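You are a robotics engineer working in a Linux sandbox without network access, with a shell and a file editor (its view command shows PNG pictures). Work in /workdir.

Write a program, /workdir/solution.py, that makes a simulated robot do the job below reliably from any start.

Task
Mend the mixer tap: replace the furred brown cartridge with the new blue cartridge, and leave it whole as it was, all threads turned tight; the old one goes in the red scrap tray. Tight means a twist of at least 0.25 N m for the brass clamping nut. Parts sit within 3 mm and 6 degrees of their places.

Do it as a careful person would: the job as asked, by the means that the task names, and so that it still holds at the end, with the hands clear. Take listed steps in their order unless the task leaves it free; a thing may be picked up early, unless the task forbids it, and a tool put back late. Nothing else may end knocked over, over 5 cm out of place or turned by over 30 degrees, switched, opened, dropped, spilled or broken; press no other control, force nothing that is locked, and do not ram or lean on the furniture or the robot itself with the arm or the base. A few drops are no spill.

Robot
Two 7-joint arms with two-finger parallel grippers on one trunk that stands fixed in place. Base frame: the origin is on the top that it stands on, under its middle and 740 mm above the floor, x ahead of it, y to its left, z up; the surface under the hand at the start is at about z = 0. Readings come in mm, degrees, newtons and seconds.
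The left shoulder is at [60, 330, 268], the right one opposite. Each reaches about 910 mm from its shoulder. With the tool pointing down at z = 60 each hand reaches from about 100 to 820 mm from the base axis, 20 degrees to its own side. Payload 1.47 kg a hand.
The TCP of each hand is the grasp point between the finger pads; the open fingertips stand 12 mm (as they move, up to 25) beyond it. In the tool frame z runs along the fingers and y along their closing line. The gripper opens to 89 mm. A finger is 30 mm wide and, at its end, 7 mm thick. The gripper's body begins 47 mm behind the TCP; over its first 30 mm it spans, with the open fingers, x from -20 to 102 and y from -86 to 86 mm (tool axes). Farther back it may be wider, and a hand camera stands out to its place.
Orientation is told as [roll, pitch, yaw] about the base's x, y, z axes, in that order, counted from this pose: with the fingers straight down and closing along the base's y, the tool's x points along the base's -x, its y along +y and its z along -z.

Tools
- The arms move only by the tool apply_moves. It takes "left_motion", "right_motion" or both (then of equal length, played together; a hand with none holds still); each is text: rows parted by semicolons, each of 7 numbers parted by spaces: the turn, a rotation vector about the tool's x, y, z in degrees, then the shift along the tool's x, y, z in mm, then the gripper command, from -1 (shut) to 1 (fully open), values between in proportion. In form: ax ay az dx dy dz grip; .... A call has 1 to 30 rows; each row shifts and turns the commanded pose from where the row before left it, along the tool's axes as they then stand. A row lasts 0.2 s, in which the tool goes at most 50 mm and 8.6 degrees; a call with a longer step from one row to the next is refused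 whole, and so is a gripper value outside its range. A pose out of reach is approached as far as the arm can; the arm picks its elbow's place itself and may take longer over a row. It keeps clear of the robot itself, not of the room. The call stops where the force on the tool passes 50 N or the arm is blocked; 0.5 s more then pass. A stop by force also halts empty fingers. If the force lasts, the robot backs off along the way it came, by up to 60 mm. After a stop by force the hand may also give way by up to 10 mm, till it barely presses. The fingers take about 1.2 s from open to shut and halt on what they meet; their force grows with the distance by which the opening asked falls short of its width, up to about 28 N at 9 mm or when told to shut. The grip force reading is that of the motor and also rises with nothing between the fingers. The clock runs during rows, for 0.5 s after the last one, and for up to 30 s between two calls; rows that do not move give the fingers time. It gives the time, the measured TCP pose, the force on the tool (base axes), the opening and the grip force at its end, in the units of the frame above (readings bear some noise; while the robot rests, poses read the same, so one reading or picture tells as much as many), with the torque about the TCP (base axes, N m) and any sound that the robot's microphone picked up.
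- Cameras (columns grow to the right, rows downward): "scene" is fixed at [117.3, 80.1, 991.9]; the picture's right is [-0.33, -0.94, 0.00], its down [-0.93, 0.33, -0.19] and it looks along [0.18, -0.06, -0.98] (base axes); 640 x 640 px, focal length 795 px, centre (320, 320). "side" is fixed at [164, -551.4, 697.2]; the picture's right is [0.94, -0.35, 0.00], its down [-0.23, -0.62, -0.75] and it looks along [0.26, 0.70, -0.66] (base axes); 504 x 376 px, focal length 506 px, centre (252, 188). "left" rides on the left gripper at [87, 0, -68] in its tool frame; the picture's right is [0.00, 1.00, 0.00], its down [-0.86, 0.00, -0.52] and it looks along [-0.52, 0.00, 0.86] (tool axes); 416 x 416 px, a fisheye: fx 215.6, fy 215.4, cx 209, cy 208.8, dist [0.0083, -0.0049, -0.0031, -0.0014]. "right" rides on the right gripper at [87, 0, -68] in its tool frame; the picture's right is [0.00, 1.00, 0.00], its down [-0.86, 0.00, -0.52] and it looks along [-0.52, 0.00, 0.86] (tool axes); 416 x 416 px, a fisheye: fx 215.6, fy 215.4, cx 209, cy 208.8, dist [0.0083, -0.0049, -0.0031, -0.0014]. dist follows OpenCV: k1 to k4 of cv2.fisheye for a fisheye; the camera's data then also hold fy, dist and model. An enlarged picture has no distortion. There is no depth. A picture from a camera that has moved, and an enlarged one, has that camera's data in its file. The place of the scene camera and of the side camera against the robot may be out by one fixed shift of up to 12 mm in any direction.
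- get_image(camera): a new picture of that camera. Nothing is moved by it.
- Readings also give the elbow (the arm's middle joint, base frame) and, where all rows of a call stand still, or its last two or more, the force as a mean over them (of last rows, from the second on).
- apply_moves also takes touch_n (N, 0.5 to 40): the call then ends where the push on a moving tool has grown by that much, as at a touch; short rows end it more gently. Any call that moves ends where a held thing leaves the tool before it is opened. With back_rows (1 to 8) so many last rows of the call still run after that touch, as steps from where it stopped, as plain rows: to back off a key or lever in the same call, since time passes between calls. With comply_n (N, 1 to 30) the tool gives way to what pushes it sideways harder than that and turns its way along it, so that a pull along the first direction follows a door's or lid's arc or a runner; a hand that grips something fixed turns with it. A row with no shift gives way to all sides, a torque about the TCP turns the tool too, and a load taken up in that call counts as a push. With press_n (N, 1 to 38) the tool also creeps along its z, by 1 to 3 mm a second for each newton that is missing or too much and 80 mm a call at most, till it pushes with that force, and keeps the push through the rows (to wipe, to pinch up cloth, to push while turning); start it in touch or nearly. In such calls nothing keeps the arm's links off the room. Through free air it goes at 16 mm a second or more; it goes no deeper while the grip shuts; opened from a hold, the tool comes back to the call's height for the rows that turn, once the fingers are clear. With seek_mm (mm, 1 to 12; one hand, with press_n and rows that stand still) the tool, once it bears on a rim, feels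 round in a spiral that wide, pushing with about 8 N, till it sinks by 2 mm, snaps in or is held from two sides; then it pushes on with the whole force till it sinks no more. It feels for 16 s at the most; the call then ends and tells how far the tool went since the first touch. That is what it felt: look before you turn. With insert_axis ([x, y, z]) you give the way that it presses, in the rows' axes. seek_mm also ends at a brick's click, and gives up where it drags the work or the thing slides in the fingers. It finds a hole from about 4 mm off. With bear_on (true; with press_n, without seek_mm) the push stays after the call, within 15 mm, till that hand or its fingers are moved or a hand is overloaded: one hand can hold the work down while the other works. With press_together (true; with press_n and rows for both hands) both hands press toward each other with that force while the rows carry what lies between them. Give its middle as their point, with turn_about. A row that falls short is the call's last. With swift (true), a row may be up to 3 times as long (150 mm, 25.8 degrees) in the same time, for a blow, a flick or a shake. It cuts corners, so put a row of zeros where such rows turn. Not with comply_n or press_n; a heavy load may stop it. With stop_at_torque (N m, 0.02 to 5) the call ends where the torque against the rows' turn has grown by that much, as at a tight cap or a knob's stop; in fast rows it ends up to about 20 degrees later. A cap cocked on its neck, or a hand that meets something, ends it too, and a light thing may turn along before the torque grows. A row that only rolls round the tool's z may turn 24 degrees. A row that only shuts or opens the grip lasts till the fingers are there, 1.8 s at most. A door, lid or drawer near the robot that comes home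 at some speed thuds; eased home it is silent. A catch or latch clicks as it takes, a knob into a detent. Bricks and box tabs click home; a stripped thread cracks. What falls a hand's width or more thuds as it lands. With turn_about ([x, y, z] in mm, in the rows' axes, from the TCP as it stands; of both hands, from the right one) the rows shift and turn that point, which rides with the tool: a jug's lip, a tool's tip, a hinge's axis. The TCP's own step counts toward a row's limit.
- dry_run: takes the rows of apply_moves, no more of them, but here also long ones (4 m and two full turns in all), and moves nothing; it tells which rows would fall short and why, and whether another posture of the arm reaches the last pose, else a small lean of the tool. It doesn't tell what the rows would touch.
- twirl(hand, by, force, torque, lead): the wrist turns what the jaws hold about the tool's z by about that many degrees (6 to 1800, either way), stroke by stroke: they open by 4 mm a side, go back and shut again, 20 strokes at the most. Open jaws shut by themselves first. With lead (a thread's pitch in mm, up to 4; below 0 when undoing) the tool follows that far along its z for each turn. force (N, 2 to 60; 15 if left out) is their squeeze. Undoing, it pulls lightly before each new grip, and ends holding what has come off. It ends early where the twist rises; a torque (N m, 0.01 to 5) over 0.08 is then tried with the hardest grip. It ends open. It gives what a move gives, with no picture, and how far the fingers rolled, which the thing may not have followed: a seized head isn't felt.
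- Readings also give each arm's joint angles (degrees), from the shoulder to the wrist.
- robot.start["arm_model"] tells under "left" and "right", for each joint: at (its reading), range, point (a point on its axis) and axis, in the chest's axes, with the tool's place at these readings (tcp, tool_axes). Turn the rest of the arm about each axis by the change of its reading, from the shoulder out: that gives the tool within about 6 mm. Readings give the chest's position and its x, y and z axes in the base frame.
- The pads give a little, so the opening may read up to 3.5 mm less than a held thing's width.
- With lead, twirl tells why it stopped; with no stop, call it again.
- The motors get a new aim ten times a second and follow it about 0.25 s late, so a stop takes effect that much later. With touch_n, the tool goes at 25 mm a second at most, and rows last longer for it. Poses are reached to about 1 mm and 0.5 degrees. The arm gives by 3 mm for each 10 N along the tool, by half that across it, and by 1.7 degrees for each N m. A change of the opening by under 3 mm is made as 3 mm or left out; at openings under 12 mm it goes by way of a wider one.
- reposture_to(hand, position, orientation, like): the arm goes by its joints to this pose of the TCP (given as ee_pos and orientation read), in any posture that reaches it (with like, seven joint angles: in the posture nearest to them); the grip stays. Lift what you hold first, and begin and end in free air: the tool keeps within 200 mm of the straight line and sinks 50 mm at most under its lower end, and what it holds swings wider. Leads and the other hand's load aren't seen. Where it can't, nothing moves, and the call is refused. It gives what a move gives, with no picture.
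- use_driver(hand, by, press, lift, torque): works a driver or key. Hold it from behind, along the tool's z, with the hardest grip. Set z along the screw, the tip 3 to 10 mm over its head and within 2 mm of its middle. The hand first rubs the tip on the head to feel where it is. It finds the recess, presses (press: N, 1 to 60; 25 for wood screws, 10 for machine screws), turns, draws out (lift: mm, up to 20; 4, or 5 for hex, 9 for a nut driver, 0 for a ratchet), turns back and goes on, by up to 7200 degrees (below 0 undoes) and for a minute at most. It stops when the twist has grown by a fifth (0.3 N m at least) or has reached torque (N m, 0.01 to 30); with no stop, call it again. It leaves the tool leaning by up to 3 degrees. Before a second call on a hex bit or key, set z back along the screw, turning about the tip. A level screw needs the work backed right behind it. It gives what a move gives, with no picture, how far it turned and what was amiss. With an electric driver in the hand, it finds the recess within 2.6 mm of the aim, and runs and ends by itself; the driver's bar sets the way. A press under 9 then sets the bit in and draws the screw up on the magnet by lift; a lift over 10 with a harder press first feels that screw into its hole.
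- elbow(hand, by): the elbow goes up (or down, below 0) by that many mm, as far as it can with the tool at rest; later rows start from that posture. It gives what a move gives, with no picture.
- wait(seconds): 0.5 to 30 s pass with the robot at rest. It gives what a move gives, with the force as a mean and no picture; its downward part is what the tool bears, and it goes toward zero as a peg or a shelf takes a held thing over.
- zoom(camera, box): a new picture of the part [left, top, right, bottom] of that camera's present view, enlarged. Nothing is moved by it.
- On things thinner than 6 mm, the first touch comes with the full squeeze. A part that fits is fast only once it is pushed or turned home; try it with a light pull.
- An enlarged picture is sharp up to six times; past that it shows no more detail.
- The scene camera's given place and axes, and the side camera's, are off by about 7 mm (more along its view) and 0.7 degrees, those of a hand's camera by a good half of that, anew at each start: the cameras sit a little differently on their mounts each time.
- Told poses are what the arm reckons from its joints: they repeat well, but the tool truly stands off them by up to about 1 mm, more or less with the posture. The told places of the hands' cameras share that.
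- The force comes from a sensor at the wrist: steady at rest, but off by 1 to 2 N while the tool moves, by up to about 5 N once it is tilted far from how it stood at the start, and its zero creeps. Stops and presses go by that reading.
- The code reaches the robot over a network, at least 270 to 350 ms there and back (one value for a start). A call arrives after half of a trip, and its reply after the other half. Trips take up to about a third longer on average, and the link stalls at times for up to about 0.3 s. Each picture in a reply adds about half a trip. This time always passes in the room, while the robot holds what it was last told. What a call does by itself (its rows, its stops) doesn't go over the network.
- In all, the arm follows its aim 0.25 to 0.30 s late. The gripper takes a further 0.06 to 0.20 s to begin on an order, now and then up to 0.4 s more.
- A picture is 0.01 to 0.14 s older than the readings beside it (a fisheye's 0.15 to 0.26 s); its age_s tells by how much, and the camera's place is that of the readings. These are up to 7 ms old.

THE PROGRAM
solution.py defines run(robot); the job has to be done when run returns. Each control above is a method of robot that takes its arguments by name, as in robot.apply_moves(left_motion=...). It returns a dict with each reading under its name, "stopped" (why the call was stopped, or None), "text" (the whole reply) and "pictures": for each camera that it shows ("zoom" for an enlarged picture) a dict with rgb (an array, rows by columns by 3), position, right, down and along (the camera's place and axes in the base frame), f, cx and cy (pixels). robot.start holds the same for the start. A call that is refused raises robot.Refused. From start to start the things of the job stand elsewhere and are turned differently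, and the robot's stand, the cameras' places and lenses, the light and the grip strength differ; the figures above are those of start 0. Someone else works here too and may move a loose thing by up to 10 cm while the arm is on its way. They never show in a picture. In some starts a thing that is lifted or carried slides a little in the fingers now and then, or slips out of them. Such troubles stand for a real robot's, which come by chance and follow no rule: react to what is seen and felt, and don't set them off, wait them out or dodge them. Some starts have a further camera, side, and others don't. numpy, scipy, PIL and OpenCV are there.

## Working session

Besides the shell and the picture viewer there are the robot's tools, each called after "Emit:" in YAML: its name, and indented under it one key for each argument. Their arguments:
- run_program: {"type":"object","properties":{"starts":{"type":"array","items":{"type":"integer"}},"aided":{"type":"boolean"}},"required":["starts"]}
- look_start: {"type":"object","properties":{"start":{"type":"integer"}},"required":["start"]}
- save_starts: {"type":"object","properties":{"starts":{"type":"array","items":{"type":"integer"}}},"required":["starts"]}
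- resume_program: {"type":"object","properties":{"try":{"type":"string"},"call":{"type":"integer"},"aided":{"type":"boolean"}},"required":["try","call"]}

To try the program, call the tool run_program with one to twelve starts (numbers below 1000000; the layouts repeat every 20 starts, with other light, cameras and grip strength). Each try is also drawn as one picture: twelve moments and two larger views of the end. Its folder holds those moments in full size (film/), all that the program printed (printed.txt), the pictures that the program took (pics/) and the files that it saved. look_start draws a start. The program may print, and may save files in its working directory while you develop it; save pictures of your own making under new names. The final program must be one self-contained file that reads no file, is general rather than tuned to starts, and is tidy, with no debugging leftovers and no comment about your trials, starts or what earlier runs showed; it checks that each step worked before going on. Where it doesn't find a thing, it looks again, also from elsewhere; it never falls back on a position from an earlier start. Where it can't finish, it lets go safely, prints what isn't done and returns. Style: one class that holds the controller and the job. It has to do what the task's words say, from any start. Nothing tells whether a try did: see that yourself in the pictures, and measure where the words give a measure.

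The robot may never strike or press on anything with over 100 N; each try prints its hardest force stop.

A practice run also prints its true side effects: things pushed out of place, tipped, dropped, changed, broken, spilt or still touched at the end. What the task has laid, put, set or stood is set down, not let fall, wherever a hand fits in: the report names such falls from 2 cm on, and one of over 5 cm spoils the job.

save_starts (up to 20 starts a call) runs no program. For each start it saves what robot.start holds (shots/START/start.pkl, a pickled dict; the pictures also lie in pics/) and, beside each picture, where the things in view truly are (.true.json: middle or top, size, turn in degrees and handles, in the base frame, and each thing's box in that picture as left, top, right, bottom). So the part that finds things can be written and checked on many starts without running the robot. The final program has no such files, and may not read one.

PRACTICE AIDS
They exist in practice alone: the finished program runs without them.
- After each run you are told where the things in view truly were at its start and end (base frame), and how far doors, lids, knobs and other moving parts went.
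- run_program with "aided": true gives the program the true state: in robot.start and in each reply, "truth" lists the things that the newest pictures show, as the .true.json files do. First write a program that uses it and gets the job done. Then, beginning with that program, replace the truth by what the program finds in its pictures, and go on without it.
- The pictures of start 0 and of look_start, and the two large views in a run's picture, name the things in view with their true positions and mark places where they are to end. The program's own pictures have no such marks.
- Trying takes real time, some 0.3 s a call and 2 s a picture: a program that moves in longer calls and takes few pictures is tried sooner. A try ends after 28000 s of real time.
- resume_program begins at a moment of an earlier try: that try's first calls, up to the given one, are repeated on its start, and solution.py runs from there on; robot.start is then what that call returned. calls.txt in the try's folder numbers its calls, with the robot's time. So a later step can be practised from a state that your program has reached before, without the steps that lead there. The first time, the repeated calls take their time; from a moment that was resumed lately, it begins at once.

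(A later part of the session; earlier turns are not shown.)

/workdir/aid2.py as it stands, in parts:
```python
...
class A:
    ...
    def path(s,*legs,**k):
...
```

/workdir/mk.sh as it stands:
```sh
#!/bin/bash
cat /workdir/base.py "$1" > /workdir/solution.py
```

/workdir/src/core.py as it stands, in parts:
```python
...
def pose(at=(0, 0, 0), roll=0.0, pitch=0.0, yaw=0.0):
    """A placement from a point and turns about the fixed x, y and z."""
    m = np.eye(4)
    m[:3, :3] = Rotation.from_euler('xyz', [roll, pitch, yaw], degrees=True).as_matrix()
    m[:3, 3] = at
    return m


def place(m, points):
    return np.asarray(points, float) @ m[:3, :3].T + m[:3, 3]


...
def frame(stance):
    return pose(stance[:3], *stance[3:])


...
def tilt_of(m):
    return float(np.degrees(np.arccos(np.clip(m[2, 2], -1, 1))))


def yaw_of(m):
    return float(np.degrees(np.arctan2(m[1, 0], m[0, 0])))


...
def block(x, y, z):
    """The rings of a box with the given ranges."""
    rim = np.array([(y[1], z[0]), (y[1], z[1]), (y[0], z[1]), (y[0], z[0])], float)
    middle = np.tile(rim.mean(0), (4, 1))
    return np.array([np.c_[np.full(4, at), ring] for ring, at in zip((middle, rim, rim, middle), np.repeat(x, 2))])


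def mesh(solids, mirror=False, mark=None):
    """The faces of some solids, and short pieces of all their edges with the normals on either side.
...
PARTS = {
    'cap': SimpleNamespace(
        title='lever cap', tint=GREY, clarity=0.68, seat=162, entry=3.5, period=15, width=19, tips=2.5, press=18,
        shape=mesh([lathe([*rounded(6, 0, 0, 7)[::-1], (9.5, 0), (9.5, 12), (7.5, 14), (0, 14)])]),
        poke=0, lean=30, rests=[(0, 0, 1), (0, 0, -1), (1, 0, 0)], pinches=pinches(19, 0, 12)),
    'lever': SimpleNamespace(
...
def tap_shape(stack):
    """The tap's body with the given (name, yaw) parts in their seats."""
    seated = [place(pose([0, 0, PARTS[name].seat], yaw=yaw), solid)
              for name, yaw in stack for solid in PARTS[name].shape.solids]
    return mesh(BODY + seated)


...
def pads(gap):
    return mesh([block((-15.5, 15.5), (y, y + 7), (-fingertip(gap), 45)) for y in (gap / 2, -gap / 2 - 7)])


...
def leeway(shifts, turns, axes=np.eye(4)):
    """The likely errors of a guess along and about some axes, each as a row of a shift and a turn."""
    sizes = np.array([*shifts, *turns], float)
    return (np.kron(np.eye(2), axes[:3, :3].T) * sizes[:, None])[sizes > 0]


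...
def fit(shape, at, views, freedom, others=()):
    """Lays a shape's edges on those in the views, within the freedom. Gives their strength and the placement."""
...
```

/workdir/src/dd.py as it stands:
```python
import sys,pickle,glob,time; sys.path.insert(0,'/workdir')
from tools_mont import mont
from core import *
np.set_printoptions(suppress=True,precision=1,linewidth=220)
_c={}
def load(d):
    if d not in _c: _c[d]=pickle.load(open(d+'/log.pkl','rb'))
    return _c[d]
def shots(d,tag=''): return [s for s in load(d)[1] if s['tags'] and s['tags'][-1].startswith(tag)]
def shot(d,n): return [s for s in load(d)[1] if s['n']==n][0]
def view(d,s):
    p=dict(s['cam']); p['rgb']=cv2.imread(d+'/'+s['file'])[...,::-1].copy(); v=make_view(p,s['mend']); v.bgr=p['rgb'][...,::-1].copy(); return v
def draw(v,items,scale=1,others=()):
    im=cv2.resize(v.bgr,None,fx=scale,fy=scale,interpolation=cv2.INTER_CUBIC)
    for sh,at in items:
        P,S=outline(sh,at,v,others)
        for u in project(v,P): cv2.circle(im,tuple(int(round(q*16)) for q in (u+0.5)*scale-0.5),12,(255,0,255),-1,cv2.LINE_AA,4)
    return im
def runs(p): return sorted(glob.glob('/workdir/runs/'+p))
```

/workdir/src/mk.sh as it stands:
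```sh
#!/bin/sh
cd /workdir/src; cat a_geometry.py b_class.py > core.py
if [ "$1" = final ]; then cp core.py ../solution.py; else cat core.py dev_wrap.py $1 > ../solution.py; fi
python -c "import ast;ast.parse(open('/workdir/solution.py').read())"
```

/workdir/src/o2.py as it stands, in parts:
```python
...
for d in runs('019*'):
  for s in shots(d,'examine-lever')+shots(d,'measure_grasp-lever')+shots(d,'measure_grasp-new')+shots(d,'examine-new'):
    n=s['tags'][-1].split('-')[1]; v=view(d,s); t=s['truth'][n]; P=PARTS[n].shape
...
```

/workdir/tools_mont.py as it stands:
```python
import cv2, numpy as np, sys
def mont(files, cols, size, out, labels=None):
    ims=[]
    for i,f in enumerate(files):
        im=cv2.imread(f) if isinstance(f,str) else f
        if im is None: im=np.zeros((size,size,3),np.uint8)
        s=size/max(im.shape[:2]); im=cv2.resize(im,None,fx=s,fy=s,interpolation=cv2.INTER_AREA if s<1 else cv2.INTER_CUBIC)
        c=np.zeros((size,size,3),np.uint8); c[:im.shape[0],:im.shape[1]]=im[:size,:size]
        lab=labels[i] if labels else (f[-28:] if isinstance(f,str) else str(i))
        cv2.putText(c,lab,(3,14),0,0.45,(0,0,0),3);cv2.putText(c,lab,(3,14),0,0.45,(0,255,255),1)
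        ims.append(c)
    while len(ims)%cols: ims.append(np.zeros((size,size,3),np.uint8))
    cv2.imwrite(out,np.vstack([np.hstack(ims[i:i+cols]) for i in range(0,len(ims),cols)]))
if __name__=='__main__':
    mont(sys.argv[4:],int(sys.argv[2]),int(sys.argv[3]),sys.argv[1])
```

```bash
cd /workdir; for s in 22 47; do echo "--- $s"; head -32 runs/026_start$s/log.txt | cut -c1-220; done
```

```text
--- 22
   1    get_ready  t 0.0
   5    spot_tap  w 0.64 [302.9 188.8   0. ] yaw -180.0 | true [281.0, 185.0, 52.0] -90.0 (2.9s)
  20    calibrate  [-2.4 -0.3  0.5] [304.6 185.7  -0.4] yaw -180.0 | true [281.0, 185.0, 52.0] -90.0 (1.1s)
  26    survey  ('tray', array([182.4, -14.8,  10. ]), [179.0, -19.0, 23.0]) (0.3s)
  26    take_off cap t 47.6
  28        measure_tap  w 0.74 [304.1 185.8  -0.4] yaw -179.8 | true [281.0, 185.0, 52.0] -90.0 (0.3s)
  28      find_on_tap cap w 0.71 rel [ -1.    0.1 161.1] at [305.2 185.8 167.7] tilt 0 | ERR [ 0.2  0.8 -1.3] yaw 0 truetilt 0 age 0 (0.4s)
  29      choose_grip cap plain True width 19 stance [305.2 185.9 188.9  -0.2   0.1   0.2] (0.0s)
  31    . {'touch_n': 5} [305.7, 185.7, 187.9] [-0.1, -0.1, 0.2] F [0.1, 0.2, -0.3] Tz 0.0 gap 34.8  
  33    . {} [305.4, 186.3, 198.7] [-0.2, 0.0, 0.2] F [0.1, 0.0, -0.3] Tz 0.01 gap 18.7  ['heard: pop']
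  33      set_down cap t 60.3
  34        landing cap [318.   54.   38.2   0.   -0.    0.2] (0.0s)
  38        measure_grasp cap True w 0.75 rel [ -1.    1.  -26.4] tilt 0.5 yaw -180 at [316.6  55.5 113.4] tilt 1 | ERR [-0.4  1.5  0.4] yaw 0 truetilt 0 age 0 (0.2s)
  39        landing cap [318.8  53.1  36.4  -0.1  -0.4   0.2] (0.0s)
  41      . {} [329.0, 43.7, 86.9] [-2.8, -1.0, 0.4] F [0.0, 0.0, -0.5] Tz 0.01 gap 18.7 the force on the tool passed its limit a 
  41      !! set_down cap LookupError('the hand met something on its way')
  41    !! take_off cap LookupError('the hand met something on its way')
  41    set_down cap t 69.4
  42      landing cap [318.8  53.1  36.4  -0.1  -0.4   0.2] (0.0s)
  45      measure_grasp cap True w 0.70 rel [ -1.    0.9 -26.2] tilt 0.5 yaw -180 at [318.3  54.  112.6] tilt 0 | ERR [-0.7  1.  -0.4] yaw 0 truetilt 1 age 0 (0.2s)
  46      landing cap [318.7  53.2  36.2  -0.2  -0.5   0.3] (0.0s)
  48    . {} [332.0, 42.4, 85.6] [-3.6, -1.6, 0.9] F [-0.2, 0.2, -0.6] Tz 0.02 gap 18.7 the force on the tool passed its limit a 
  48    !! set_down cap LookupError('the hand met something on its way')
  49  . {'touch_n': 3} [333.3, 42.3, 70.5] [-3.8, -1.6, 1.1] F [-0.2, 0.0, -0.2] Tz 0.0 gap 18.7 the force on the tool changed by as much 
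  51    get_ready  t 80.7
  53    take_off cap t 85.4
  60      examine cap spot [332.9  41.9] w 0.60 at [332.7  40.2  17. ] tilt 0 | ERR [-0.3  1.2  0. ] yaw 0 truetilt 0 age 0 (0.9s)
  61      choose_grip cap plain True width 19 stance [332.7  40.2  38.2   0.    0.    2.5] (0.0s)
  64    . {'touch_n': 5} [333.2, 40.2, 61.9] [0.0, 0.1, 2.5] F [-0.3, -0.1, 0.0] Tz 0.0 gap 34.8 the force on the tool changed by as much 
  66    !! take_off cap LookupError('the fingers missed the lever cap')
  66    get_ready  t 104.0
  68    take_off cap t 109.0
--- 47
   1    get_ready  t 0.0
   5    spot_tap  w 0.68 [258.8  82.6   0. ] yaw 179.9 | true [231.0, 85.0, 52.0] -90.0 (2.7s)
  20    calibrate  [-0.4 -2.3 -3. ] [254.7  85.6  -0.1] yaw 179.9 | true [231.0, 85.0, 52.0] -90.0 (1.1s)
  26    survey  ('tray', array([175.8, -86.8,  10. ]), [174.0, -88.0, 25.0]) (0.3s)
  26    take_off cap t 41.0
  28        measure_tap  w 0.76 [254.4  85.4  -0.1] yaw -179.8 | true [231.0, 85.0, 52.0] -90.0 (0.3s)
  28      find_on_tap cap w 0.70 rel [ -0.9   0.1 161.5] at [255.3  85.4 168.4] tilt 0 | ERR [ 0.3  0.4 -0.6] yaw 0 truetilt 0 age 0 (0.4s)
  29      choose_grip cap plain True width 19 stance [255.3  85.5 189.5  -0.4   0.1   0.2] (0.0s)
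  31    . {'touch_n': 5} [256.2, 85.8, 189.4] [-0.5, -0.1, 0.1] F [0.5, -0.4, 0.4] Tz 0.01 gap 35.1  
  33    . {} [256.1, 86.3, 199.1] [-0.5, -0.1, 0.1] F [0.6, -0.2, 0.3] Tz 0.01 gap 18.7  ['heard: pop']
  33      set_down cap t 53.5
  34        landing cap [306.  -48.   38.2   0.   -0.    0.2] (0.0s)
  38        measure_grasp cap True w 0.74 rel [ -1.3   0.4 -27.4] tilt 0.5 yaw -180 at [304.5 -47.2 112.8] tilt 1 | ERR [ 0.5  0.8 -0.2] yaw 0 truetilt 0 age 0 (0.2s)
  39        landing cap [307.1 -48.2  37.4  -0.3  -0.4   0.2] (0.0s)
  41      !! set_down cap LookupError('the arm fell short')
  41    !! take_off cap LookupError('the arm fell short')
  41    set_down cap t 62.2
  42      landing cap [307.1 -48.2  37.4  -0.3  -0.4   0.2] (0.0s)
  45      measure_grasp cap True w 0.72 rel [ -1.7   0.5 -27.1] tilt 0.4 yaw -180 at [305.4 -48.2 112.9] tilt 0 | ERR [-0.6  0.8  0.9] yaw 0 truetilt 0 age 0 (0.2s)
  46      landing cap [307.5 -48.4  37.1  -0.3  -0.3   0.2] (0.0s)
  48    !! set_down cap LookupError('the arm fell short')
  49  . {'touch_n': 3} [313.7, -51.6, 69.9] [-1.7, -0.2, 0.4] F [0.4, -0.2, 0.3] Tz 0.01 gap 18.7 the force on the tool changed by as much 
  51    get_ready  t 73.1
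  53    take_off cap t 78.0
  61      examine cap spot [312.1 -51.7] w 0.76 at [311.9 -18.1  17. ] tilt 180 | ERR [-0.1  0.9  0. ] yaw 0 truetilt 180 age 0 (1.3s)
  63      choose_grip cap plain False width 19 stance [312.1 -32.3  37.6  -0.6  68.6 269.9] lean (7.206598385353973, array([  0., -15.])) (0.3s)
  66    . {} [314.7, -67.3, 99.5] [-2.1, 68.1, -91.6] F [0.7, 0.5, 4.7] Tz 0.13 gap 35.1 the force on the tool passed its limit a 
  66    !! take_off cap LookupError('the hand met something on its way')
  66    get_ready  t 100.2
  67    . {} [312.0, -65.7, 254.9] [-0.5, 67.8, -90.3] F [1.1, 1.2, 0.0] Tz 0.16 gap 35.1  ['left hand out of reach, approached as far as the arm can: row 5 (row 5: the arm is stretched; short by 23.0 mm and 0.0 degrees)
  68    take_off cap t 108.5
  77      examine cap spot [311.9 -18.1] w 0.54 at [311.8 -17.8  17. ] tilt 180 | ERR [-0.2  1.2  0. ] yaw 0 truetilt 180 age 0 (0.9s)
```

```bash
cd /workdir; grep -v -E "measure_tap|landing|get_ready" runs/026_start29/log.txt | cut -c1-200 | sed -n 8,90p
```

```text
  33    . {} [306.0, 134.7, 200.8] [-0.4, 0.4, 0.5] F [0.0, 0.2, -0.1] Tz -0.01 gap 18.9  ['heard: pop']
  33      set_down cap t 60.2
  38        measure_grasp cap True w 0.73 rel [ -0.8  -0.5 -27.6] tilt 0.6 yaw -180 at [317.3   1.7 112.6] tilt 0 | ERR [ 0.3 -1.3  0.6] yaw 0 truetilt 0 age 0 (0.2s)
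  42      . {'touch_n': 3} [319.5, 1.9, 38.7] [0.4, 0.2, 0.6] F [0.3, 0.2, 0.6] Tz 0.0 gap 18.9 the force on the tool changed by as much 
  44    take_off lever t 75.8
  47      find_on_tap lever w 0.65 rel [ -0.6  -0.4 136. ] at [277.8 134.2 152.3] tilt 1 | ERR [ 1.8 -0.8  0.3] yaw 0 truetilt 0 age 0 (0.7s)
  48      choose_grip lever plain True width 41.5 stance [305.9 134.4 165.   -0.2   0.6   0.5] (0.0s)
  50    . {'touch_n': 5} [306.3, 134.5, 164.6] [-0.1, 0.8, 0.5] F [0.1, 0.1, 0.2] Tz 0.0 gap 57.7  
  52    . {} [305.6, 134.9, 175.1] [-0.1, 0.6, 0.5] F [0.3, 0.3, -1.0] Tz -0.01 gap 41.6  ['heard: pop']
  52      set_down lever t 90.1
  57        measure_grasp lever True w 0.75 rel [ -0.8  -0.4 -27.8] tilt 1.4 yaw 179 at [373.5 268.  122.6] tilt 1 | ERR [1.5 0.  1.6] yaw -0 truetilt 1 age 0 (0.5s)
  61      . {'touch_n': 3} [401.5, 268.3, 39.5] [0.0, -5.3, 0.6] F [0.2, 0.2, -0.9] Tz -0.02 gap 41.6 the force on the tool changed by as much 
  63    put_on lever t 106.0
  70      examine lever spot [374.3 268.1] w 0.66 at [374.5 266.5  25.5] tilt 0 | ERR [ 0.5 -2.5 -0.5] yaw 1 truetilt 0 age 0 (2.5s)
  71      choose_grip lever plain True width 41.5 stance [402.4 266.8  38.4   0.    0.    0.6] (0.0s)
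  74    . {'touch_n': 5} [402.6, 266.3, 38.2] [-0.1, -0.1, 0.6] F [0.2, 0.2, 0.2] Tz -0.01 gap 57.7  
  76      enter lever t 129.1
  79        measure_grasp lever True w 0.74 rel [ -0.4  -0.4 -28. ] tilt 2.1 yaw 179 at [276.6 134.4 209.7] tilt 2 | ERR [ 0.6 -1.6  1.7] yaw 2 truetilt 0 age 0 (0.4s)
  83      . {'touch_n': 4} [304.1, 134.4, 166.9] [-0.1, -1.9, 1.2] F [0.4, 0.9, 0.8] Tz 0.0 gap 41.6 the force on the tool changed by as much 
  84    . {'press_n': 28} [305.8, 134.8, 160.2] [0.0, -2.3, 1.2] F [-4.4, 10.9, 23.0] Tz 0.03 gap 41.6  ['heard: snap']
  89        find_on_tap lever w 0.63 rel [ -0.6  -0.4 136.2] at [277.3 134.3 152.5] tilt 1 | ERR [ 1.3 -0.7  0.5] yaw 1 truetilt 0 age 0 (0.6s)
  89      misfit lever -0.8 true [137.0, 168.0] (0.6s)
  89    take_off lever t 151.5
  91      find_on_tap lever w 0.64 rel [ -0.4  -0.5 136.3] at [277.5 134.3 152.6] tilt 1 | ERR [ 1.5 -0.7  0.6] yaw 1 truetilt 0 age 0 (0.5s)
  92      choose_grip lever plain True width 41.5 stance [305.6 134.2 165.2  -0.2   0.5  -0.3] (0.0s)
  94    . {'touch_n': 5} [305.3, 133.8, 164.5] [0.1, 0.4, -0.3] F [0.3, 0.3, 0.3] Tz -0.01 gap 57.7  
  96    . {} [305.7, 134.3, 174.6] [0.0, 0.6, -0.3] F [-1.6, 1.2, -1.7] Tz -0.01 gap 41.6  ['heard: pop']
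  96      set_down lever t 164.1
 101        measure_grasp lever True w 0.75 rel [  0.2  -0.1 -27.8] tilt 0.5 yaw -179 at [375.1 266.8 121.5] tilt 0 | ERR [ 1.1 -1.2  0.5] yaw 2 truetilt 1 age 0 (0.5s)
 105      . {'touch_n': 3} [402.4, 267.5, 37.7] [-0.1, -0.3, -0.3] F [0.0, 0.0, -0.5] Tz 0.0 gap 41.6 the force on the tool changed by as much 
 107    put_on lever t 180.3
 114      examine lever spot [374.8 267.1] w 0.65 at [374.2 266.4  25.5] tilt 0 | ERR [ 0.2 -1.6 -0.5] yaw 1 truetilt 0 age 0 (2.6s)
 115      choose_grip lever plain True width 41.5 stance [402.2 266.3  38.4   0.    0.   -0.3] (0.0s)
 118    . {'touch_n': 5} [402.6, 265.7, 38.4] [0.3, 0.0, -0.1] F [0.3, 0.3, -0.1] Tz 0.0 gap 57.7  
 120      enter lever t 202.7
 123        measure_grasp lever True w 0.75 rel [ -0.9  -0.5 -29.1] tilt 1.8 yaw -180 at [276.3 133.3 208.7] tilt 2 | ERR [ 1.3 -1.7  1.7] yaw 2 truetilt 0 age 0 (0.4s)
 127      . {'touch_n': 4} [305.1, 134.7, 167.5] [0.0, -2.0, 0.4] F [0.0, 0.9, 0.6] Tz 0.0 gap 41.6 the force on the tool changed by as much 
 128    . {'press_n': 28} [307.1, 134.8, 160.2] [-0.1, -2.0, 0.4] F [-4.7, 10.7, 22.5] Tz 0.02 gap 41.6  ['heard: snap']
 133        find_on_tap lever w 0.65 rel [ -0.7  -0.4 136.3] at [277.7 134.1 152.6] tilt 1 | ERR [ 0.7 -0.9  0.6] yaw 1 truetilt 0 age 0 (0.5s)
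 133      misfit lever -0.7 true [137.0, 168.0] (0.5s)
 133    take_off lever t 225.0
 134      find_on_tap lever w 0.66 rel [ -0.6  -0.4 136.2] at [277.7 134.1 152.5] tilt 1 | ERR [ 0.7 -0.9  0.5] yaw 1 truetilt 0 age 0 (0.5s)
 135      choose_grip lever plain True width 41.5 stance [305.7 134.1 165.2  -0.2   0.6  -0.1] (0.0s)
 137    . {'touch_n': 5} [306.1, 134.4, 165.4] [-0.3, 0.8, -0.1] F [0.6, 0.3, -0.1] Tz 0.01 gap 57.7  
 142    !! take_off lever LookupError('the lever would not come up')
 144    take_off lever t 245.5
 146      find_on_tap lever w 0.66 rel [ -0.4  -0.5 136.5] at [277.4 134.2 152.8] tilt 1 | ERR [ 0.4 -0.8  0.8] yaw 0 truetilt 0 age 0 (0.5s)
 147      choose_grip lever plain True width 41.5 stance [305.5 134.3 165.4  -0.3   0.5   0. ] (0.0s)
 149    . {'touch_n': 5} [305.5, 134.6, 165.5] [-0.2, 0.6, 0.1] F [0.4, 0.2, 0.1] Tz 0.0 gap 57.7  
 154    !! take_off lever LookupError('the lever would not come up')
 156    take_off lever t 268.5
 158      find_on_tap lever w 0.63 rel [ -0.4  -0.5 136.3] at [277.7 134.3 152.6] tilt 1 | ERR [ 0.7 -1.7  0.6] yaw 0 truetilt 0 age 0 (0.5s)
 159      choose_grip lever plain True width 41.5 stance [305.7 134.5 165.3  -0.3   0.4   0.2] (0.0s)
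 161    . {'touch_n': 5} [306.1, 133.8, 165.3] [-0.5, 0.6, 0.2] F [0.4, 0.3, -0.1] Tz -0.01 gap 57.7  
 166    !! take_off lever LookupError('the lever would not come up')
 168    take_off lever t 290.5
 170      find_on_tap lever w 0.66 rel [ -0.5  -0.5 136.3] at [277.8 134.3 152.6] tilt 1 | ERR [ 0.8 -1.7  0.6] yaw 0 truetilt 0 age 0 (0.5s)
 171      choose_grip lever plain True width 41.5 stance [305.8 134.5 165.2  -0.2   0.5   0.3] (0.0s)
 173    . {'touch_n': 5} [306.1, 134.7, 164.8] [0.2, 0.7, 0.2] F [0.3, 0.2, -0.2] Tz 0.0 gap 57.7  
 178    !! take_off lever LookupError('the lever would not come up')
 180    take_off lever t 313.2
 182      find_on_tap lever w 0.66 rel [ -0.6  -0.4 136.3] at [277.9 134.6 152.6] tilt 1 | ERR [ 0.9 -1.4  0.6] yaw 0 truetilt 0 age 0 (0.5s)
 183      choose_grip lever plain True width 41.5 stance [306.  134.9 165.3  -0.2   0.5   0.5] (0.0s)
 185    . {'touch_n': 5} [306.4, 135.5, 165.8] [-0.4, 0.5, 0.6] F [0.3, 0.2, -0.3] Tz 0.0 gap 57.7  
 190    !! take_off lever LookupError('the lever would not come up')
 192    take_off lever t 336.7
 194      find_on_tap lever w 0.65 rel [ -0.6  -0.4 136.2] at [278.1 134.5 152.5] tilt 1 | ERR [ 1.1 -1.5  0.5] yaw 1 truetilt 0 age 0 (0.5s)
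 195      choose_grip lever plain True width 41.5 stance [306.2 134.8 165.1  -0.2   0.7   0.6] (0.0s)
 197    . {'touch_n': 5} [306.2, 134.9, 165.4] [-0.1, 0.8, 0.7] F [0.4, 0.2, 0.0] Tz 0.0 gap 57.7  
 199    . {} [306.2, 135.2, 175.0] [0.0, 0.8, 0.7] F [0.1, 1.1, -1.9] Tz 0.0 gap 41.6  ['heard: pop']
 199      set_down lever t 349.7
 204        measure_grasp lever True w 0.76 rel [ -0.1  -0.6 -27.6] tilt 0.4 yaw 179 at [374.6 267.9 121.7] tilt 1 | ERR [ 1.6 -0.1  1.7] yaw -0 truetilt 2 age 0 (0.4s)
 208      . {'touch_n': 3} [402.0, 268.3, 38.9] [0.3, -0.2, 0.6] F [0.5, 0.1, -1.2] Tz -0.01 gap 41.6 the force on the tool changed by as much 
 210    put_on lever t 365.8
 217      examine lever spot [374.1 268. ] w 0.65 at [374.6 266.4  25.5] tilt 0 | ERR [ 0.6 -2.6 -0.5] yaw 0 truetilt 0 age 0 (2.5s)
 218      choose_grip lever plain True width 41.5 stance [402.5 266.6  38.4   0.    0.    0.4] (0.0s)
 221    . {'touch_n': 5} [402.5, 266.4, 38.1] [0.2, 0.0, 0.4] F [0.3, -0.3, 0.1] Tz -0.01 gap 57.7  
 223      enter lever t 387.6
 226        measure_grasp lever True w 0.73 rel [ -0.3  -0.6 -27.5] tilt 1.5 yaw 180 at [277.1 133.5 209.3] tilt 1 | ERR [ 1.1 -1.5  1.3] yaw 2 truetilt 0 age 0 (0.4s)
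 230      . {'touch_n': 4} [304.6, 135.3, 176.7] [-0.1, -1.6, 1.5] F [0.3, 0.9, -1.4] Tz 0.0 gap 41.6 the force on the tool changed by as much 
 231      . {'press_n': 7, 'comply_n': 2} [305.3, 135.1, 166.6] [-0.1, -1.5, 1.6] F [-2.2, 3.1, 6.8] Tz 0.01 gap 41.6  
 232      . {'touch_n': 4} [305.6, 135.1, 166.6] [-0.1, -1.6, 1.6] F [-0.5, 1.1, 1.0] Tz 0.0 gap 41.6 the force on the tool changed by as much 
 233    . {'press_n': 28} [307.1, 135.6, 159.8] [-0.1, -1.8, 1.7] F [-5.4, 10.3, 23.0] Tz 0.03 gap 41.6  ['heard: snap']
```

```bash
cd /workdir; cat /tmp/c6.py; python /tmp/c6.py runs/026_start29 137 154 2>&1 | cut -c1-240;  python /tmp/c6.py runs/026_start29 197 200 2>&1 | cut -c1-240; python /tmp/c6.py runs/026_start29 50 53 2>&1 | cut -c1-240; grep -c "would not come up" runs/02[13]_start*/log.txt | tr '\n' ' '
```

```text
import sys; sys.path.insert(0,'/workdir/src')
from dd import *
calls,sh=load('/workdir/runs/'+sys.argv[1])
for n,name,k,r,tags in calls:
    if int(sys.argv[2])<=n<=int(sys.argv[3]) and 'left_force' in r: print(n,name[:5],tags[-1:],r['left_ee_pos'],r['left_orientation'],'F',r['left_force'],'T',r['left_ft_torque'],r['left_finger_gap'],r['left_finger_force'],(r['stopped'] or '')[-30:],[x for x in r['text'].split('\n') if x.startswith('heard')])
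Traceback (most recent call last):
  File "/tmp/c6.py", line 3, in <module>
    calls,sh=load('/workdir/runs/'+sys.argv[1])
             ~~~~^^^^^^^^^^^^^^^^^^^^^^^^^^^^^^
  File "/workdir/src/dd.py", line 7, in load
    if d not in _c: _c[d]=pickle.load(open(d+'/log.pkl','rb'))
                                      ~~~~^^^^^^^^^^^^^^^^^^^
FileNotFoundError: [Errno 2] No such file or directory: '/workdir/runs/runs/026_start29/log.pkl'
Traceback (most recent call last):
  File "/tmp/c6.py", line 3, in <module>
    calls,sh=load('/workdir/runs/'+sys.argv[1])
             ~~~~^^^^^^^^^^^^^^^^^^^^^^^^^^^^^^
  File "/workdir/src/dd.py", line 7, in load
    if d not in _c: _c[d]=pickle.load(open(d+'/log.pkl','rb'))
                                      ~~~~^^^^^^^^^^^^^^^^^^^
FileNotFoundError: [Errno 2] No such file or directory: '/workdir/runs/runs/026_start29/log.pkl'
Traceback (most recent call last):
  File "/tmp/c6.py", line 3, in <module>
    calls,sh=load('/workdir/runs/'+sys.argv[1])
             ~~~~^^^^^^^^^^^^^^^^^^^^^^^^^^^^^^
  File "/workdir/src/dd.py", line 7, in load
    if d not in _c: _c[d]=pickle.load(open(d+'/log.pkl','rb'))
                                      ~~~~^^^^^^^^^^^^^^^^^^^
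FileNotFoundError: [Errno 2] No such file or directory: '/workdir/runs/runs/026_start29/log.pkl'
runs/021_start20/log.txt:0 runs/021_start21/log.txt:0 runs/021_start22/log.txt:0 runs/021_start23/log.txt:0 runs/021_start24/log.txt:0 runs/021_start26/log.txt:0 runs/021_start28/log.txt:0 runs/021_start29/log.txt:0 runs/021_start36/log.txt:0 runs/021_start37/log.txt:0 runs/021_start38/log.txt:0 runs/021_start39/log.txt:0 runs/023_start20/log.txt:0 runs/023_start21/log.txt:0 runs/023_start22/log.txt:0 runs/023_start23/log.txt:0 runs/023_start24/log.txt:0 runs/023_start29/log.txt:0 runs/023_start38/log.txt:0 runs/023_start39/log.txt:0 runs/023_start46/log.txt:0 runs/023_start47/log.txt:0 runs/023_start50/log.txt:0 runs/023_start51/log.txt:0 
```

```bash
cd /workdir; for r in "137 154" "197 200" "50 53"; do python /tmp/c6.py 026_start29 $r 2>&1 | cut -c1-220; echo; done
```

```text
137 apply ['take_off-lever'] [306.1, 134.4, 165.4] [-0.3, 0.8, -0.1] F [0.6, 0.3, -0.1] T [-0.03, 0.09, 0.01] 57.7 0.0  []
138 apply ['take_off-lever'] [305.9, 134.9, 164.5] [-0.3, 0.8, 0.0] F [2.7, 2.5, -0.1] T [-0.03, 0.06, -0.04] 41.6 26.9  []
139 apply ['take_off-lever'] [303.6, 135.5, 165.7] [-0.2, 0.9, 0.0] F [2.7, -3.4, -16.4] T [-0.18, -0.03, 0.08] 41.6 27.0  []
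140 apply ['take_off-lever'] [306.0, 134.8, 165.0] [0.0, 1.1, 0.0] F [0.0, 3.6, -0.2] T [0.09, 0.16, 0.01] 41.6 26.9  []
141 apply ['take_off-lever'] [306.3, 133.4, 164.6] [-0.2, 0.6, 0.0] F [0.4, 0.3, -0.1] T [-0.04, 0.06, 0.01] 57.7 0.1  []
142 apply ['take_off-lever'] [306.3, 133.8, 200.4] [-0.2, 0.6, 0.0] F [0.6, 0.5, -0.3] T [-0.05, 0.09, -0.01] 57.7 0.0  []
143 apply ['get_ready'] [305.9, 133.7, 419.7] [-0.3, 0.6, -0.1] F [0.4, 0.3, -0.3] T [-0.03, 0.05, -0.01] 57.7 0.1  []
144 repos ['get_ready'] [360.0, 260.2, 419.6] [-0.1, 0.0, 0.0] F [0.4, 0.1, -0.3] T [-0.01, 0.07, -0.01] 57.7 0.1  []
145 apply ['find_on_tap-lever'] [305.1, 133.2, 225.8] [0.2, -0.2, 0.6] F [0.5, 0.4, -0.2] T [-0.04, 0.08, 0.01] 88.9 0.0  []
148 apply ['take_off-lever'] [305.6, 134.9, 200.9] [-0.2, 0.5, 0.1] F [0.5, 0.1, 0.1] T [0.0, 0.07, 0.0] 57.7 0.1  []
149 apply ['take_off-lever'] [305.5, 134.6, 165.5] [-0.2, 0.6, 0.1] F [0.4, 0.2, 0.1] T [-0.01, 0.05, 0.0] 57.7 0.0  []
150 apply ['take_off-lever'] [305.4, 134.8, 165.3] [-0.2, 0.5, 0.1] F [0.3, 0.4, 0.2] T [-0.01, 0.04, -0.01] 41.6 27.2  []
151 apply ['take_off-lever'] [303.6, 135.6, 166.4] [-0.1, 0.8, 0.2] F [2.7, -4.1, -17.5] T [-0.2, -0.03, 0.09] 41.6 27.1  []
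152 apply ['take_off-lever'] [305.5, 135.0, 165.4] [0.0, 0.8, 0.2] F [0.5, 0.0, -0.2] T [0.11, 0.18, 0.04] 41.6 27.2  []
153 apply ['take_off-lever'] [305.4, 135.1, 165.3] [-0.2, 0.3, 0.2] F [0.5, 0.1, -0.1] T [-0.01, 0.06, 0.0] 57.7 0.1  []
154 apply ['take_off-lever'] [306.2, 134.7, 201.3] [-0.3, 0.2, 0.2] F [0.2, 0.3, -0.3] T [-0.03, 0.05, 0.01] 57.7 0.0  []

197 apply ['take_off-lever'] [306.2, 134.9, 165.4] [-0.1, 0.8, 0.7] F [0.4, 0.2, 0.0] T [-0.01, 0.06, 0.0] 57.7 0.0  []
198 apply ['take_off-lever'] [306.2, 135.6, 165.3] [0.0, 0.8, 0.7] F [-0.8, 4.7, 1.3] T [-0.04, 0.05, -0.04] 41.6 27.2  []
199 apply ['take_off-lever'] [306.2, 135.2, 175.0] [0.0, 0.8, 0.7] F [0.1, 1.1, -1.9] T [0.02, 0.03, 0.0] 41.6 27.5  ['heard: pop']

50 apply ['take_off-lever'] [306.3, 134.5, 164.6] [-0.1, 0.8, 0.5] F [0.1, 0.1, 0.2] T [-0.01, 0.01, 0.0] 57.7 0.0  []
51 apply ['take_off-lever'] [306.2, 135.0, 164.8] [-0.1, 0.6, 0.6] F [1.7, 3.2, 0.9] T [0.01, 0.04, -0.04] 41.6 27.1  []
52 apply ['take_off-lever'] [305.6, 134.9, 175.1] [-0.1, 0.6, 0.5] F [0.3, 0.3, -1.0] T [-0.02, 0.03, -0.01] 41.6 27.0  ['heard: pop']
```

```bash
cd /workdir/src; python - <<'E'
from dd import *
d='/workdir/runs/026_start29'
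ims=[]
for n,nn in ((79,80),(123,124)):
    s=shot(d,n); s2=shot(d,nn); v=view(d,s)
    ims.append(draw(v,[(PARTS['lever'].shape,frame(s['seen'])@s2['grasp'])],scale=1.8))
    print(s['truth']['lever']['yaw'], s['seen'], yaw_of(frame(s['seen'])@s2['grasp']))
cv2.imwrite('/workdir/v/a.png',np.hstack(ims))
E
```

```text
-92.0 [304.3 134.6 221.3   0.1  -0.2   0.1] 179.54553757718423
-91.0 [304.7 134.2 221.4   0.    0.    0.4] -179.19193353953386
```

View /workdir/v/a.png

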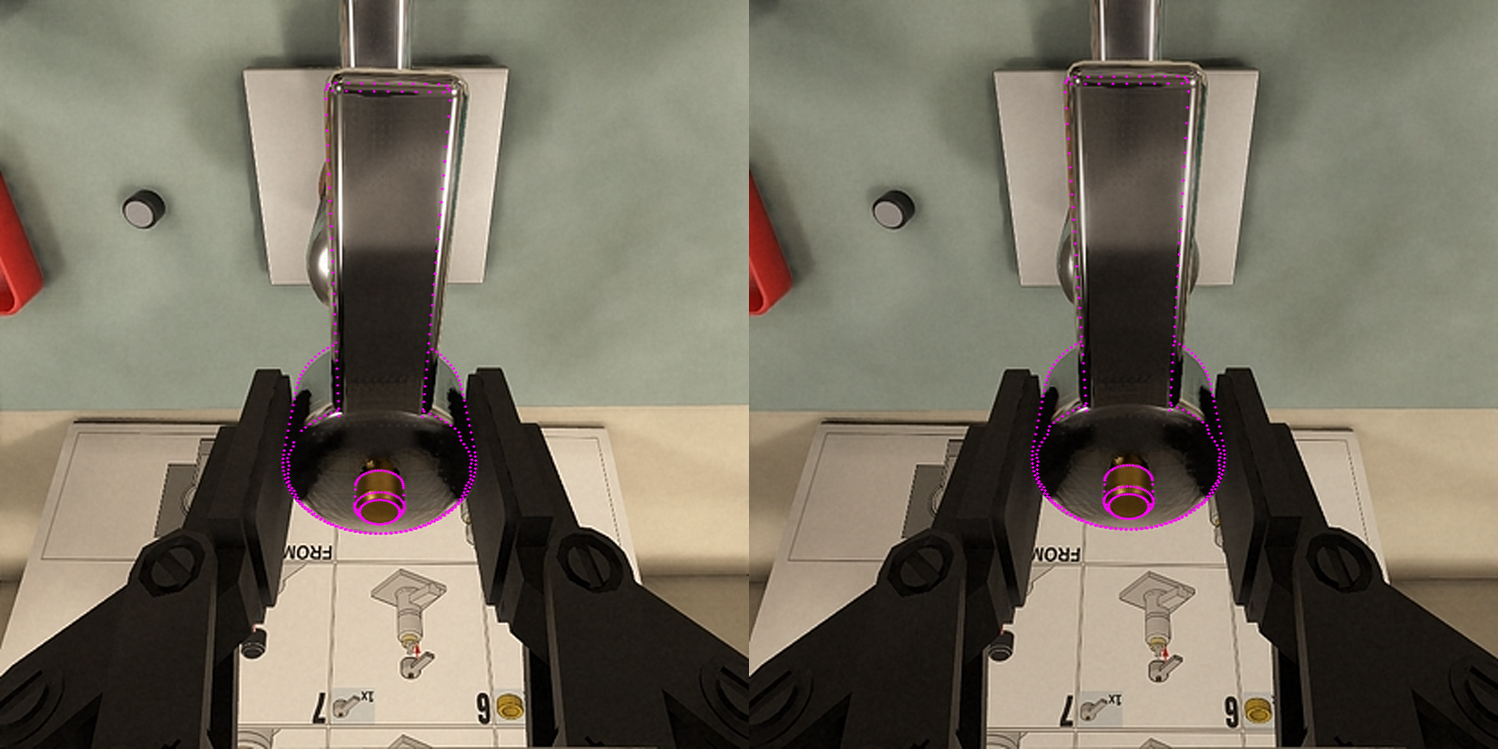

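```bash
cd /workdir/src; ./mk.sh; cat > /tmp/lev.py <<'E'
import sys
sys.path.insert(0,'/workdir/src')
from dd import *
from multiprocessing import Pool
np.set_printoptions(suppress=True,precision=2,linewidth=200)
P=PARTS['lever']; HUB=P.shape.solids[0]; MARK=P.shape.mark
def bar(x1,w,z0,z1,r):
    a=np.radians(np.concatenate([np.linspace(0,90,4)+90*k for k in range(4)])-90)
    cy=np.repeat([1,1,-1,-1],4)*(w-r); cz=(z0+z1)/2+np.repeat([-1,1,1,-1],4)*((z1-z0)/2-r)
    def ring(x,rr,s=1): return np.c_[np.full(16,x),s*(cy+rr*np.cos(a)),(z0+z1)/2+s*(cz-(z0+z1)/2+rr*np.sin(a))]
    return np.array([ring(15,r,0),ring(15,r),ring(x1-r,r),ring(x1-0.3*r,0.7*r),ring(x1,0.05),ring(x1,0,0)])
V={'cur':P.shape.solids[1],'b9':block((15,78),(-9,9),(16,23)),'b88':block((15,77.7),(-8.8,8.8),(16.5,22.3)),'b86':block((15,77.5),(-8.6,8.6),(16.5,22.5)),'r2.5':bar(78,9,16,23,2.5),'r2':bar(78,9,16,23,2)}
def one(k):
    shape=mesh([HUB,V[k]],mirror=True,mark=MARK); out={}
    for d in runs('02[136]_start*'):
        all_=load(d)[1]
        for i,s in enumerate(all_):
            tag=s['tags'][-1] if s['tags'] else ''; t=s['truth'].get('lever')
            if t is None or t['tilt']>5 or t['n']!=s['n']: continue
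            if tag=='measure_grasp-lever':
                hand=frame(s['seen']); at=hand@s['grasp']; kind='hand'+d[-11:-8].replace('021','023')
                if tilt_of(at)>6: continue
                others=[(pads(round(s['gap'])),hand)]
                fr=np.vstack([leeway((1.5,0.4,3),(0.5,3,0),hand),leeway((0,0,0),(0,0,6),at)])
            elif tag=='measure_tap' and s['tags'][-2]=='find_on_tap-lever' and t['centre'][2]>150:
                at=s['tap']@pose([0,0,137]); kind='tap'; others=[(tap_shape(tuple(s['stack'].items())),s['tap'])]; fr=leeway((0.6,0.6,2),(0.5,0.5,5))
            elif tag=='examine-lever' and t['centre'][2]<30:
                at=pose(t['centre'],yaw=t['yaw']-90)@pose(-shape.middle); kind='board'; others=[]; fr=leeway((2,2,1),(3,3,5))
            else: continue
            v=view(d,s); w,at=fit(shape,at,[v],fr,others); w,at=fit(shape,at,[v],0.4*fr,others)
            e=(yaw_of(at)-(t['yaw']-90)+180)%360-180
            out.setdefault(kind,[]).append((w,e,tilt_of(at),*(place(at,[28.55,0,15.5])-t['centre'])))
    return k,out
if __name__=='__main__':
    with Pool(2) as p:
        for k,out in p.imap(one,V):
            for kind,r in sorted(out.items()):
                r=np.array(r); print(k,kind,len(r),'w %.2f min %.2f  yaw rms %.2f max %.1f tilt %.1f'%(r[:,0].mean(),r[:,0].min(),np.sqrt(np.mean(r[:,1]**2)),np.abs(r[:,1]).max(),r[:,2].mean()),r[:,3:].mean(0),r[:,3:].std(0),flush=True)
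E
OMP_NUM_THREADS=1 OPENBLAS_NUM_THREADS=1 timeout 560 python /tmp/lev.py
```

```text
cur board 48 w 0.61 min 0.49  yaw rms 0.68 max 2.0 tilt 2.7 [ 0.34  0.23 -0.82] [0.88 1.06 0.97]
cur hand023 43 w 0.64 min 0.56  yaw rms 27.28 max 178.6 tilt 0.7 [ 0.79 -0.1   1.1 ] [8.85 0.94 0.44]
cur hand026 6 w 0.75 min 0.73  yaw rms 1.38 max 1.8 tilt 1.2 [ 0.56 -0.99  1.45] [0.34 0.7  0.45]
cur tap 54 w 0.65 min 0.57  yaw rms 0.42 max 1.0 tilt 0.7 [ 0.36 -0.22  0.33] [0.55 0.75 0.5 ]
b9 board 48 w 0.56 min 0.46  yaw rms 1.33 max 2.7 tilt 1.8 [ 0.53  0.32 -1.3 ] [0.82 1.01 0.84]
b9 hand023 43 w 0.65 min 0.60  yaw rms 27.25 max 178.6 tilt 0.7 [ 0.76 -0.08  1.13] [8.86 0.71 0.48]
b9 hand026 6 w 0.77 min 0.75  yaw rms 0.17 max 0.3 tilt 0.8 [ 1.13 -0.48 -0.02] [0.57 0.25 0.42]
b9 tap 54 w 0.63 min 0.55  yaw rms 1.20 max 2.1 tilt 0.4 [ 0.77 -0.55 -0.35] [0.44 0.89 0.48]
b88 board 48 w 0.57 min 0.47  yaw rms 1.14 max 2.4 tilt 2.4 [ 0.4   0.26 -0.82] [0.86 1.04 0.75]
b88 hand023 43 w 0.62 min 0.55  yaw rms 27.24 max 178.4 tilt 0.6 [ 0.82 -0.07  1.06] [8.87 0.88 0.5 ]
b88 hand026 6 w 0.76 min 0.75  yaw rms 0.21 max 0.4 tilt 1.1 [ 0.98 -0.48  0.9 ] [0.78 0.25 0.28]
b88 tap 54 w 0.61 min 0.55  yaw rms 1.41 max 2.3 tilt 0.4 [ 0.72 -0.41 -0.28] [0.51 1.07 0.46]
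b86 board 48 w 0.59 min 0.46  yaw rms 1.13 max 2.5 tilt 2.5 [ 0.18  0.23 -0.63] [0.77 1.15 0.87]
b86 hand023 43 w 0.65 min 0.57  yaw rms 27.35 max 178.9 tilt 0.7 [ 0.86 -0.01  1.04] [8.85 0.99 0.43]
b86 hand026 6 w 0.76 min 0.74  yaw rms 0.19 max 0.3 tilt 1.0 [-0.36 -0.5   1.86] [0.65 0.26 0.46]
b86 tap 54 w 0.62 min 0.57  yaw rms 1.44 max 2.3 tilt 0.5 [ 0.62 -0.35 -0.11] [0.5  1.12 0.52]
r2.5 board 48 w 0.58 min 0.50  yaw rms 1.23 max 2.2 tilt 2.0 [ 0.13  0.18 -0.55] [0.77 1.31 0.94]
r2.5 hand023 43 w 0.62 min 0.56  yaw rms 27.39 max 179.4 tilt 0.6 [ 0.81 -0.01  1.08] [8.89 1.01 0.5 ]
r2.5 hand026 6 w 0.71 min 0.70  yaw rms 0.62 max 1.5 tilt 1.0 [ 0.61 -0.61  1.2 ] [0.26 0.45 0.36]
r2.5 tap 54 w 0.62 min 0.55  yaw rms 1.46 max 2.2 tilt 0.4 [ 0.66 -0.49 -0.2 ] [0.53 1.07 0.54]
r2 board 48 w 0.58 min 0.50  yaw rms 1.23 max 2.2 tilt 2.2 [ 0.18 -0.08 -0.47] [0.71 1.21 0.79]
r2 hand023 43 w 0.63 min 0.55  yaw rms 27.32 max 178.9 tilt 0.7 [0.86 0.01 1.02] [8.86 0.95 0.46]
r2 hand026 6 w 0.72 min 0.70  yaw rms 0.16 max 0.2 tilt 1.0 [ 0.42 -0.48  1.23] [0.37 0.23 0.48]
r2 tap 54 w 0.62 min 0.55  yaw rms 1.39 max 2.3 tilt 0.4 [ 0.63 -0.41 -0.14] [0.49 1.1  0.56]
```

```bash
cd /workdir; cat > /tmp/mv.py <<'E'
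import sys
sys.path.insert(0,'/workdir/src')
from dd import *
import dd,os
for d in runs('0[12][0-9]_start*'):
    if not os.path.exists(d+'/log.pkl') or d[-11:-8] not in('017','018','019','020','021','023'): continue
    try: calls,sh=load(d)
    except Exception as e: continue
    last={}
    for s in sh:
        for n,t in s['truth'].items():
            if n in('body',): continue
            c=np.array(t['centre'])
            if n in last and t['n']!=last[n][1]:
                p,pn=last[n]
                if norm(c[:2]-p[:2])>15 and c[2]<60 and p[2]<60 and abs(c[2]-p[2])<3:
                    tags=[ (x[4][0] if x[4] else '') for x in calls if pn<=x[0]<=t['n']]
                    print(d[-11:],n,p,'->',c,'calls',pn,t['n'],list(dict.fromkeys(tags)))
            last[n]=(c,t['n'])
    dd._c.clear()
E
python /tmp/mv.py | cut -c1-200 | head -50
```

```text
020_start10 cap [374.   2.  17.] -> [412.  64.  19.] calls 102 117 ['examine-cap', 'choose_grip-cap', '', 'take_off-cap']
020_start11 lever [375. 267.  26.] -> [365. 193.  26.] calls 97 116 ['examine-lever', 'choose_grip-lever', '', 'take_off-lever']
020_start11 nut [376. 383.  25.] -> [400. 358.  25.] calls 354 369 ['examine-nut', 'choose_grip-nut', '', 'take_off-nut']
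020_start13 lever [385.   3.  26.] -> [431. -42.  26.] calls 98 114 ['examine-lever', 'choose_grip-lever', '', 'take_off-lever']
020_start13 dome [426. 218.  30.] -> [364. 280.  30.] calls 278 293 ['examine-dome', 'choose_grip-dome', '', 'take_off-dome']
020_start19 cap [425.  33.  17.] -> [404.  54.  19.] calls 349 364 ['examine-cap', 'choose_grip-cap', '', 'take_off-cap']
020_start19 lever [425. 129.  26.] -> [426.  17.  26.] calls 462 479 ['examine-lever', 'choose_grip-lever', '', 'take_off-lever']
020_start19 cap [423.  36.  17.] -> [422.   7.  17.] calls 462 479 ['examine-lever', 'choose_grip-lever', '', 'take_off-lever']
021_start20 lever [375. 265.  26.] -> [385. 197.  26.] calls 304 310 ['put_on-nut']
021_start28 ring [375. 391.  16.] -> [332. 439.  16.] calls 298 310 ['put_on-ring', 'get_ready']
021_start38 nut [425. 134.  25.] -> [443. 209.  25.] calls 212 225 ['put_on-nut', 'get_ready']
023_start29 cap [304.   2.  17.] -> [332.  46.  17.] calls 376 389 ['put_on-cap', 'get_ready']
023_start51 lever [376. 268.  26.] -> [431. 247.  27.] calls 337 352 ['put_on-lever', 'get_ready']
```

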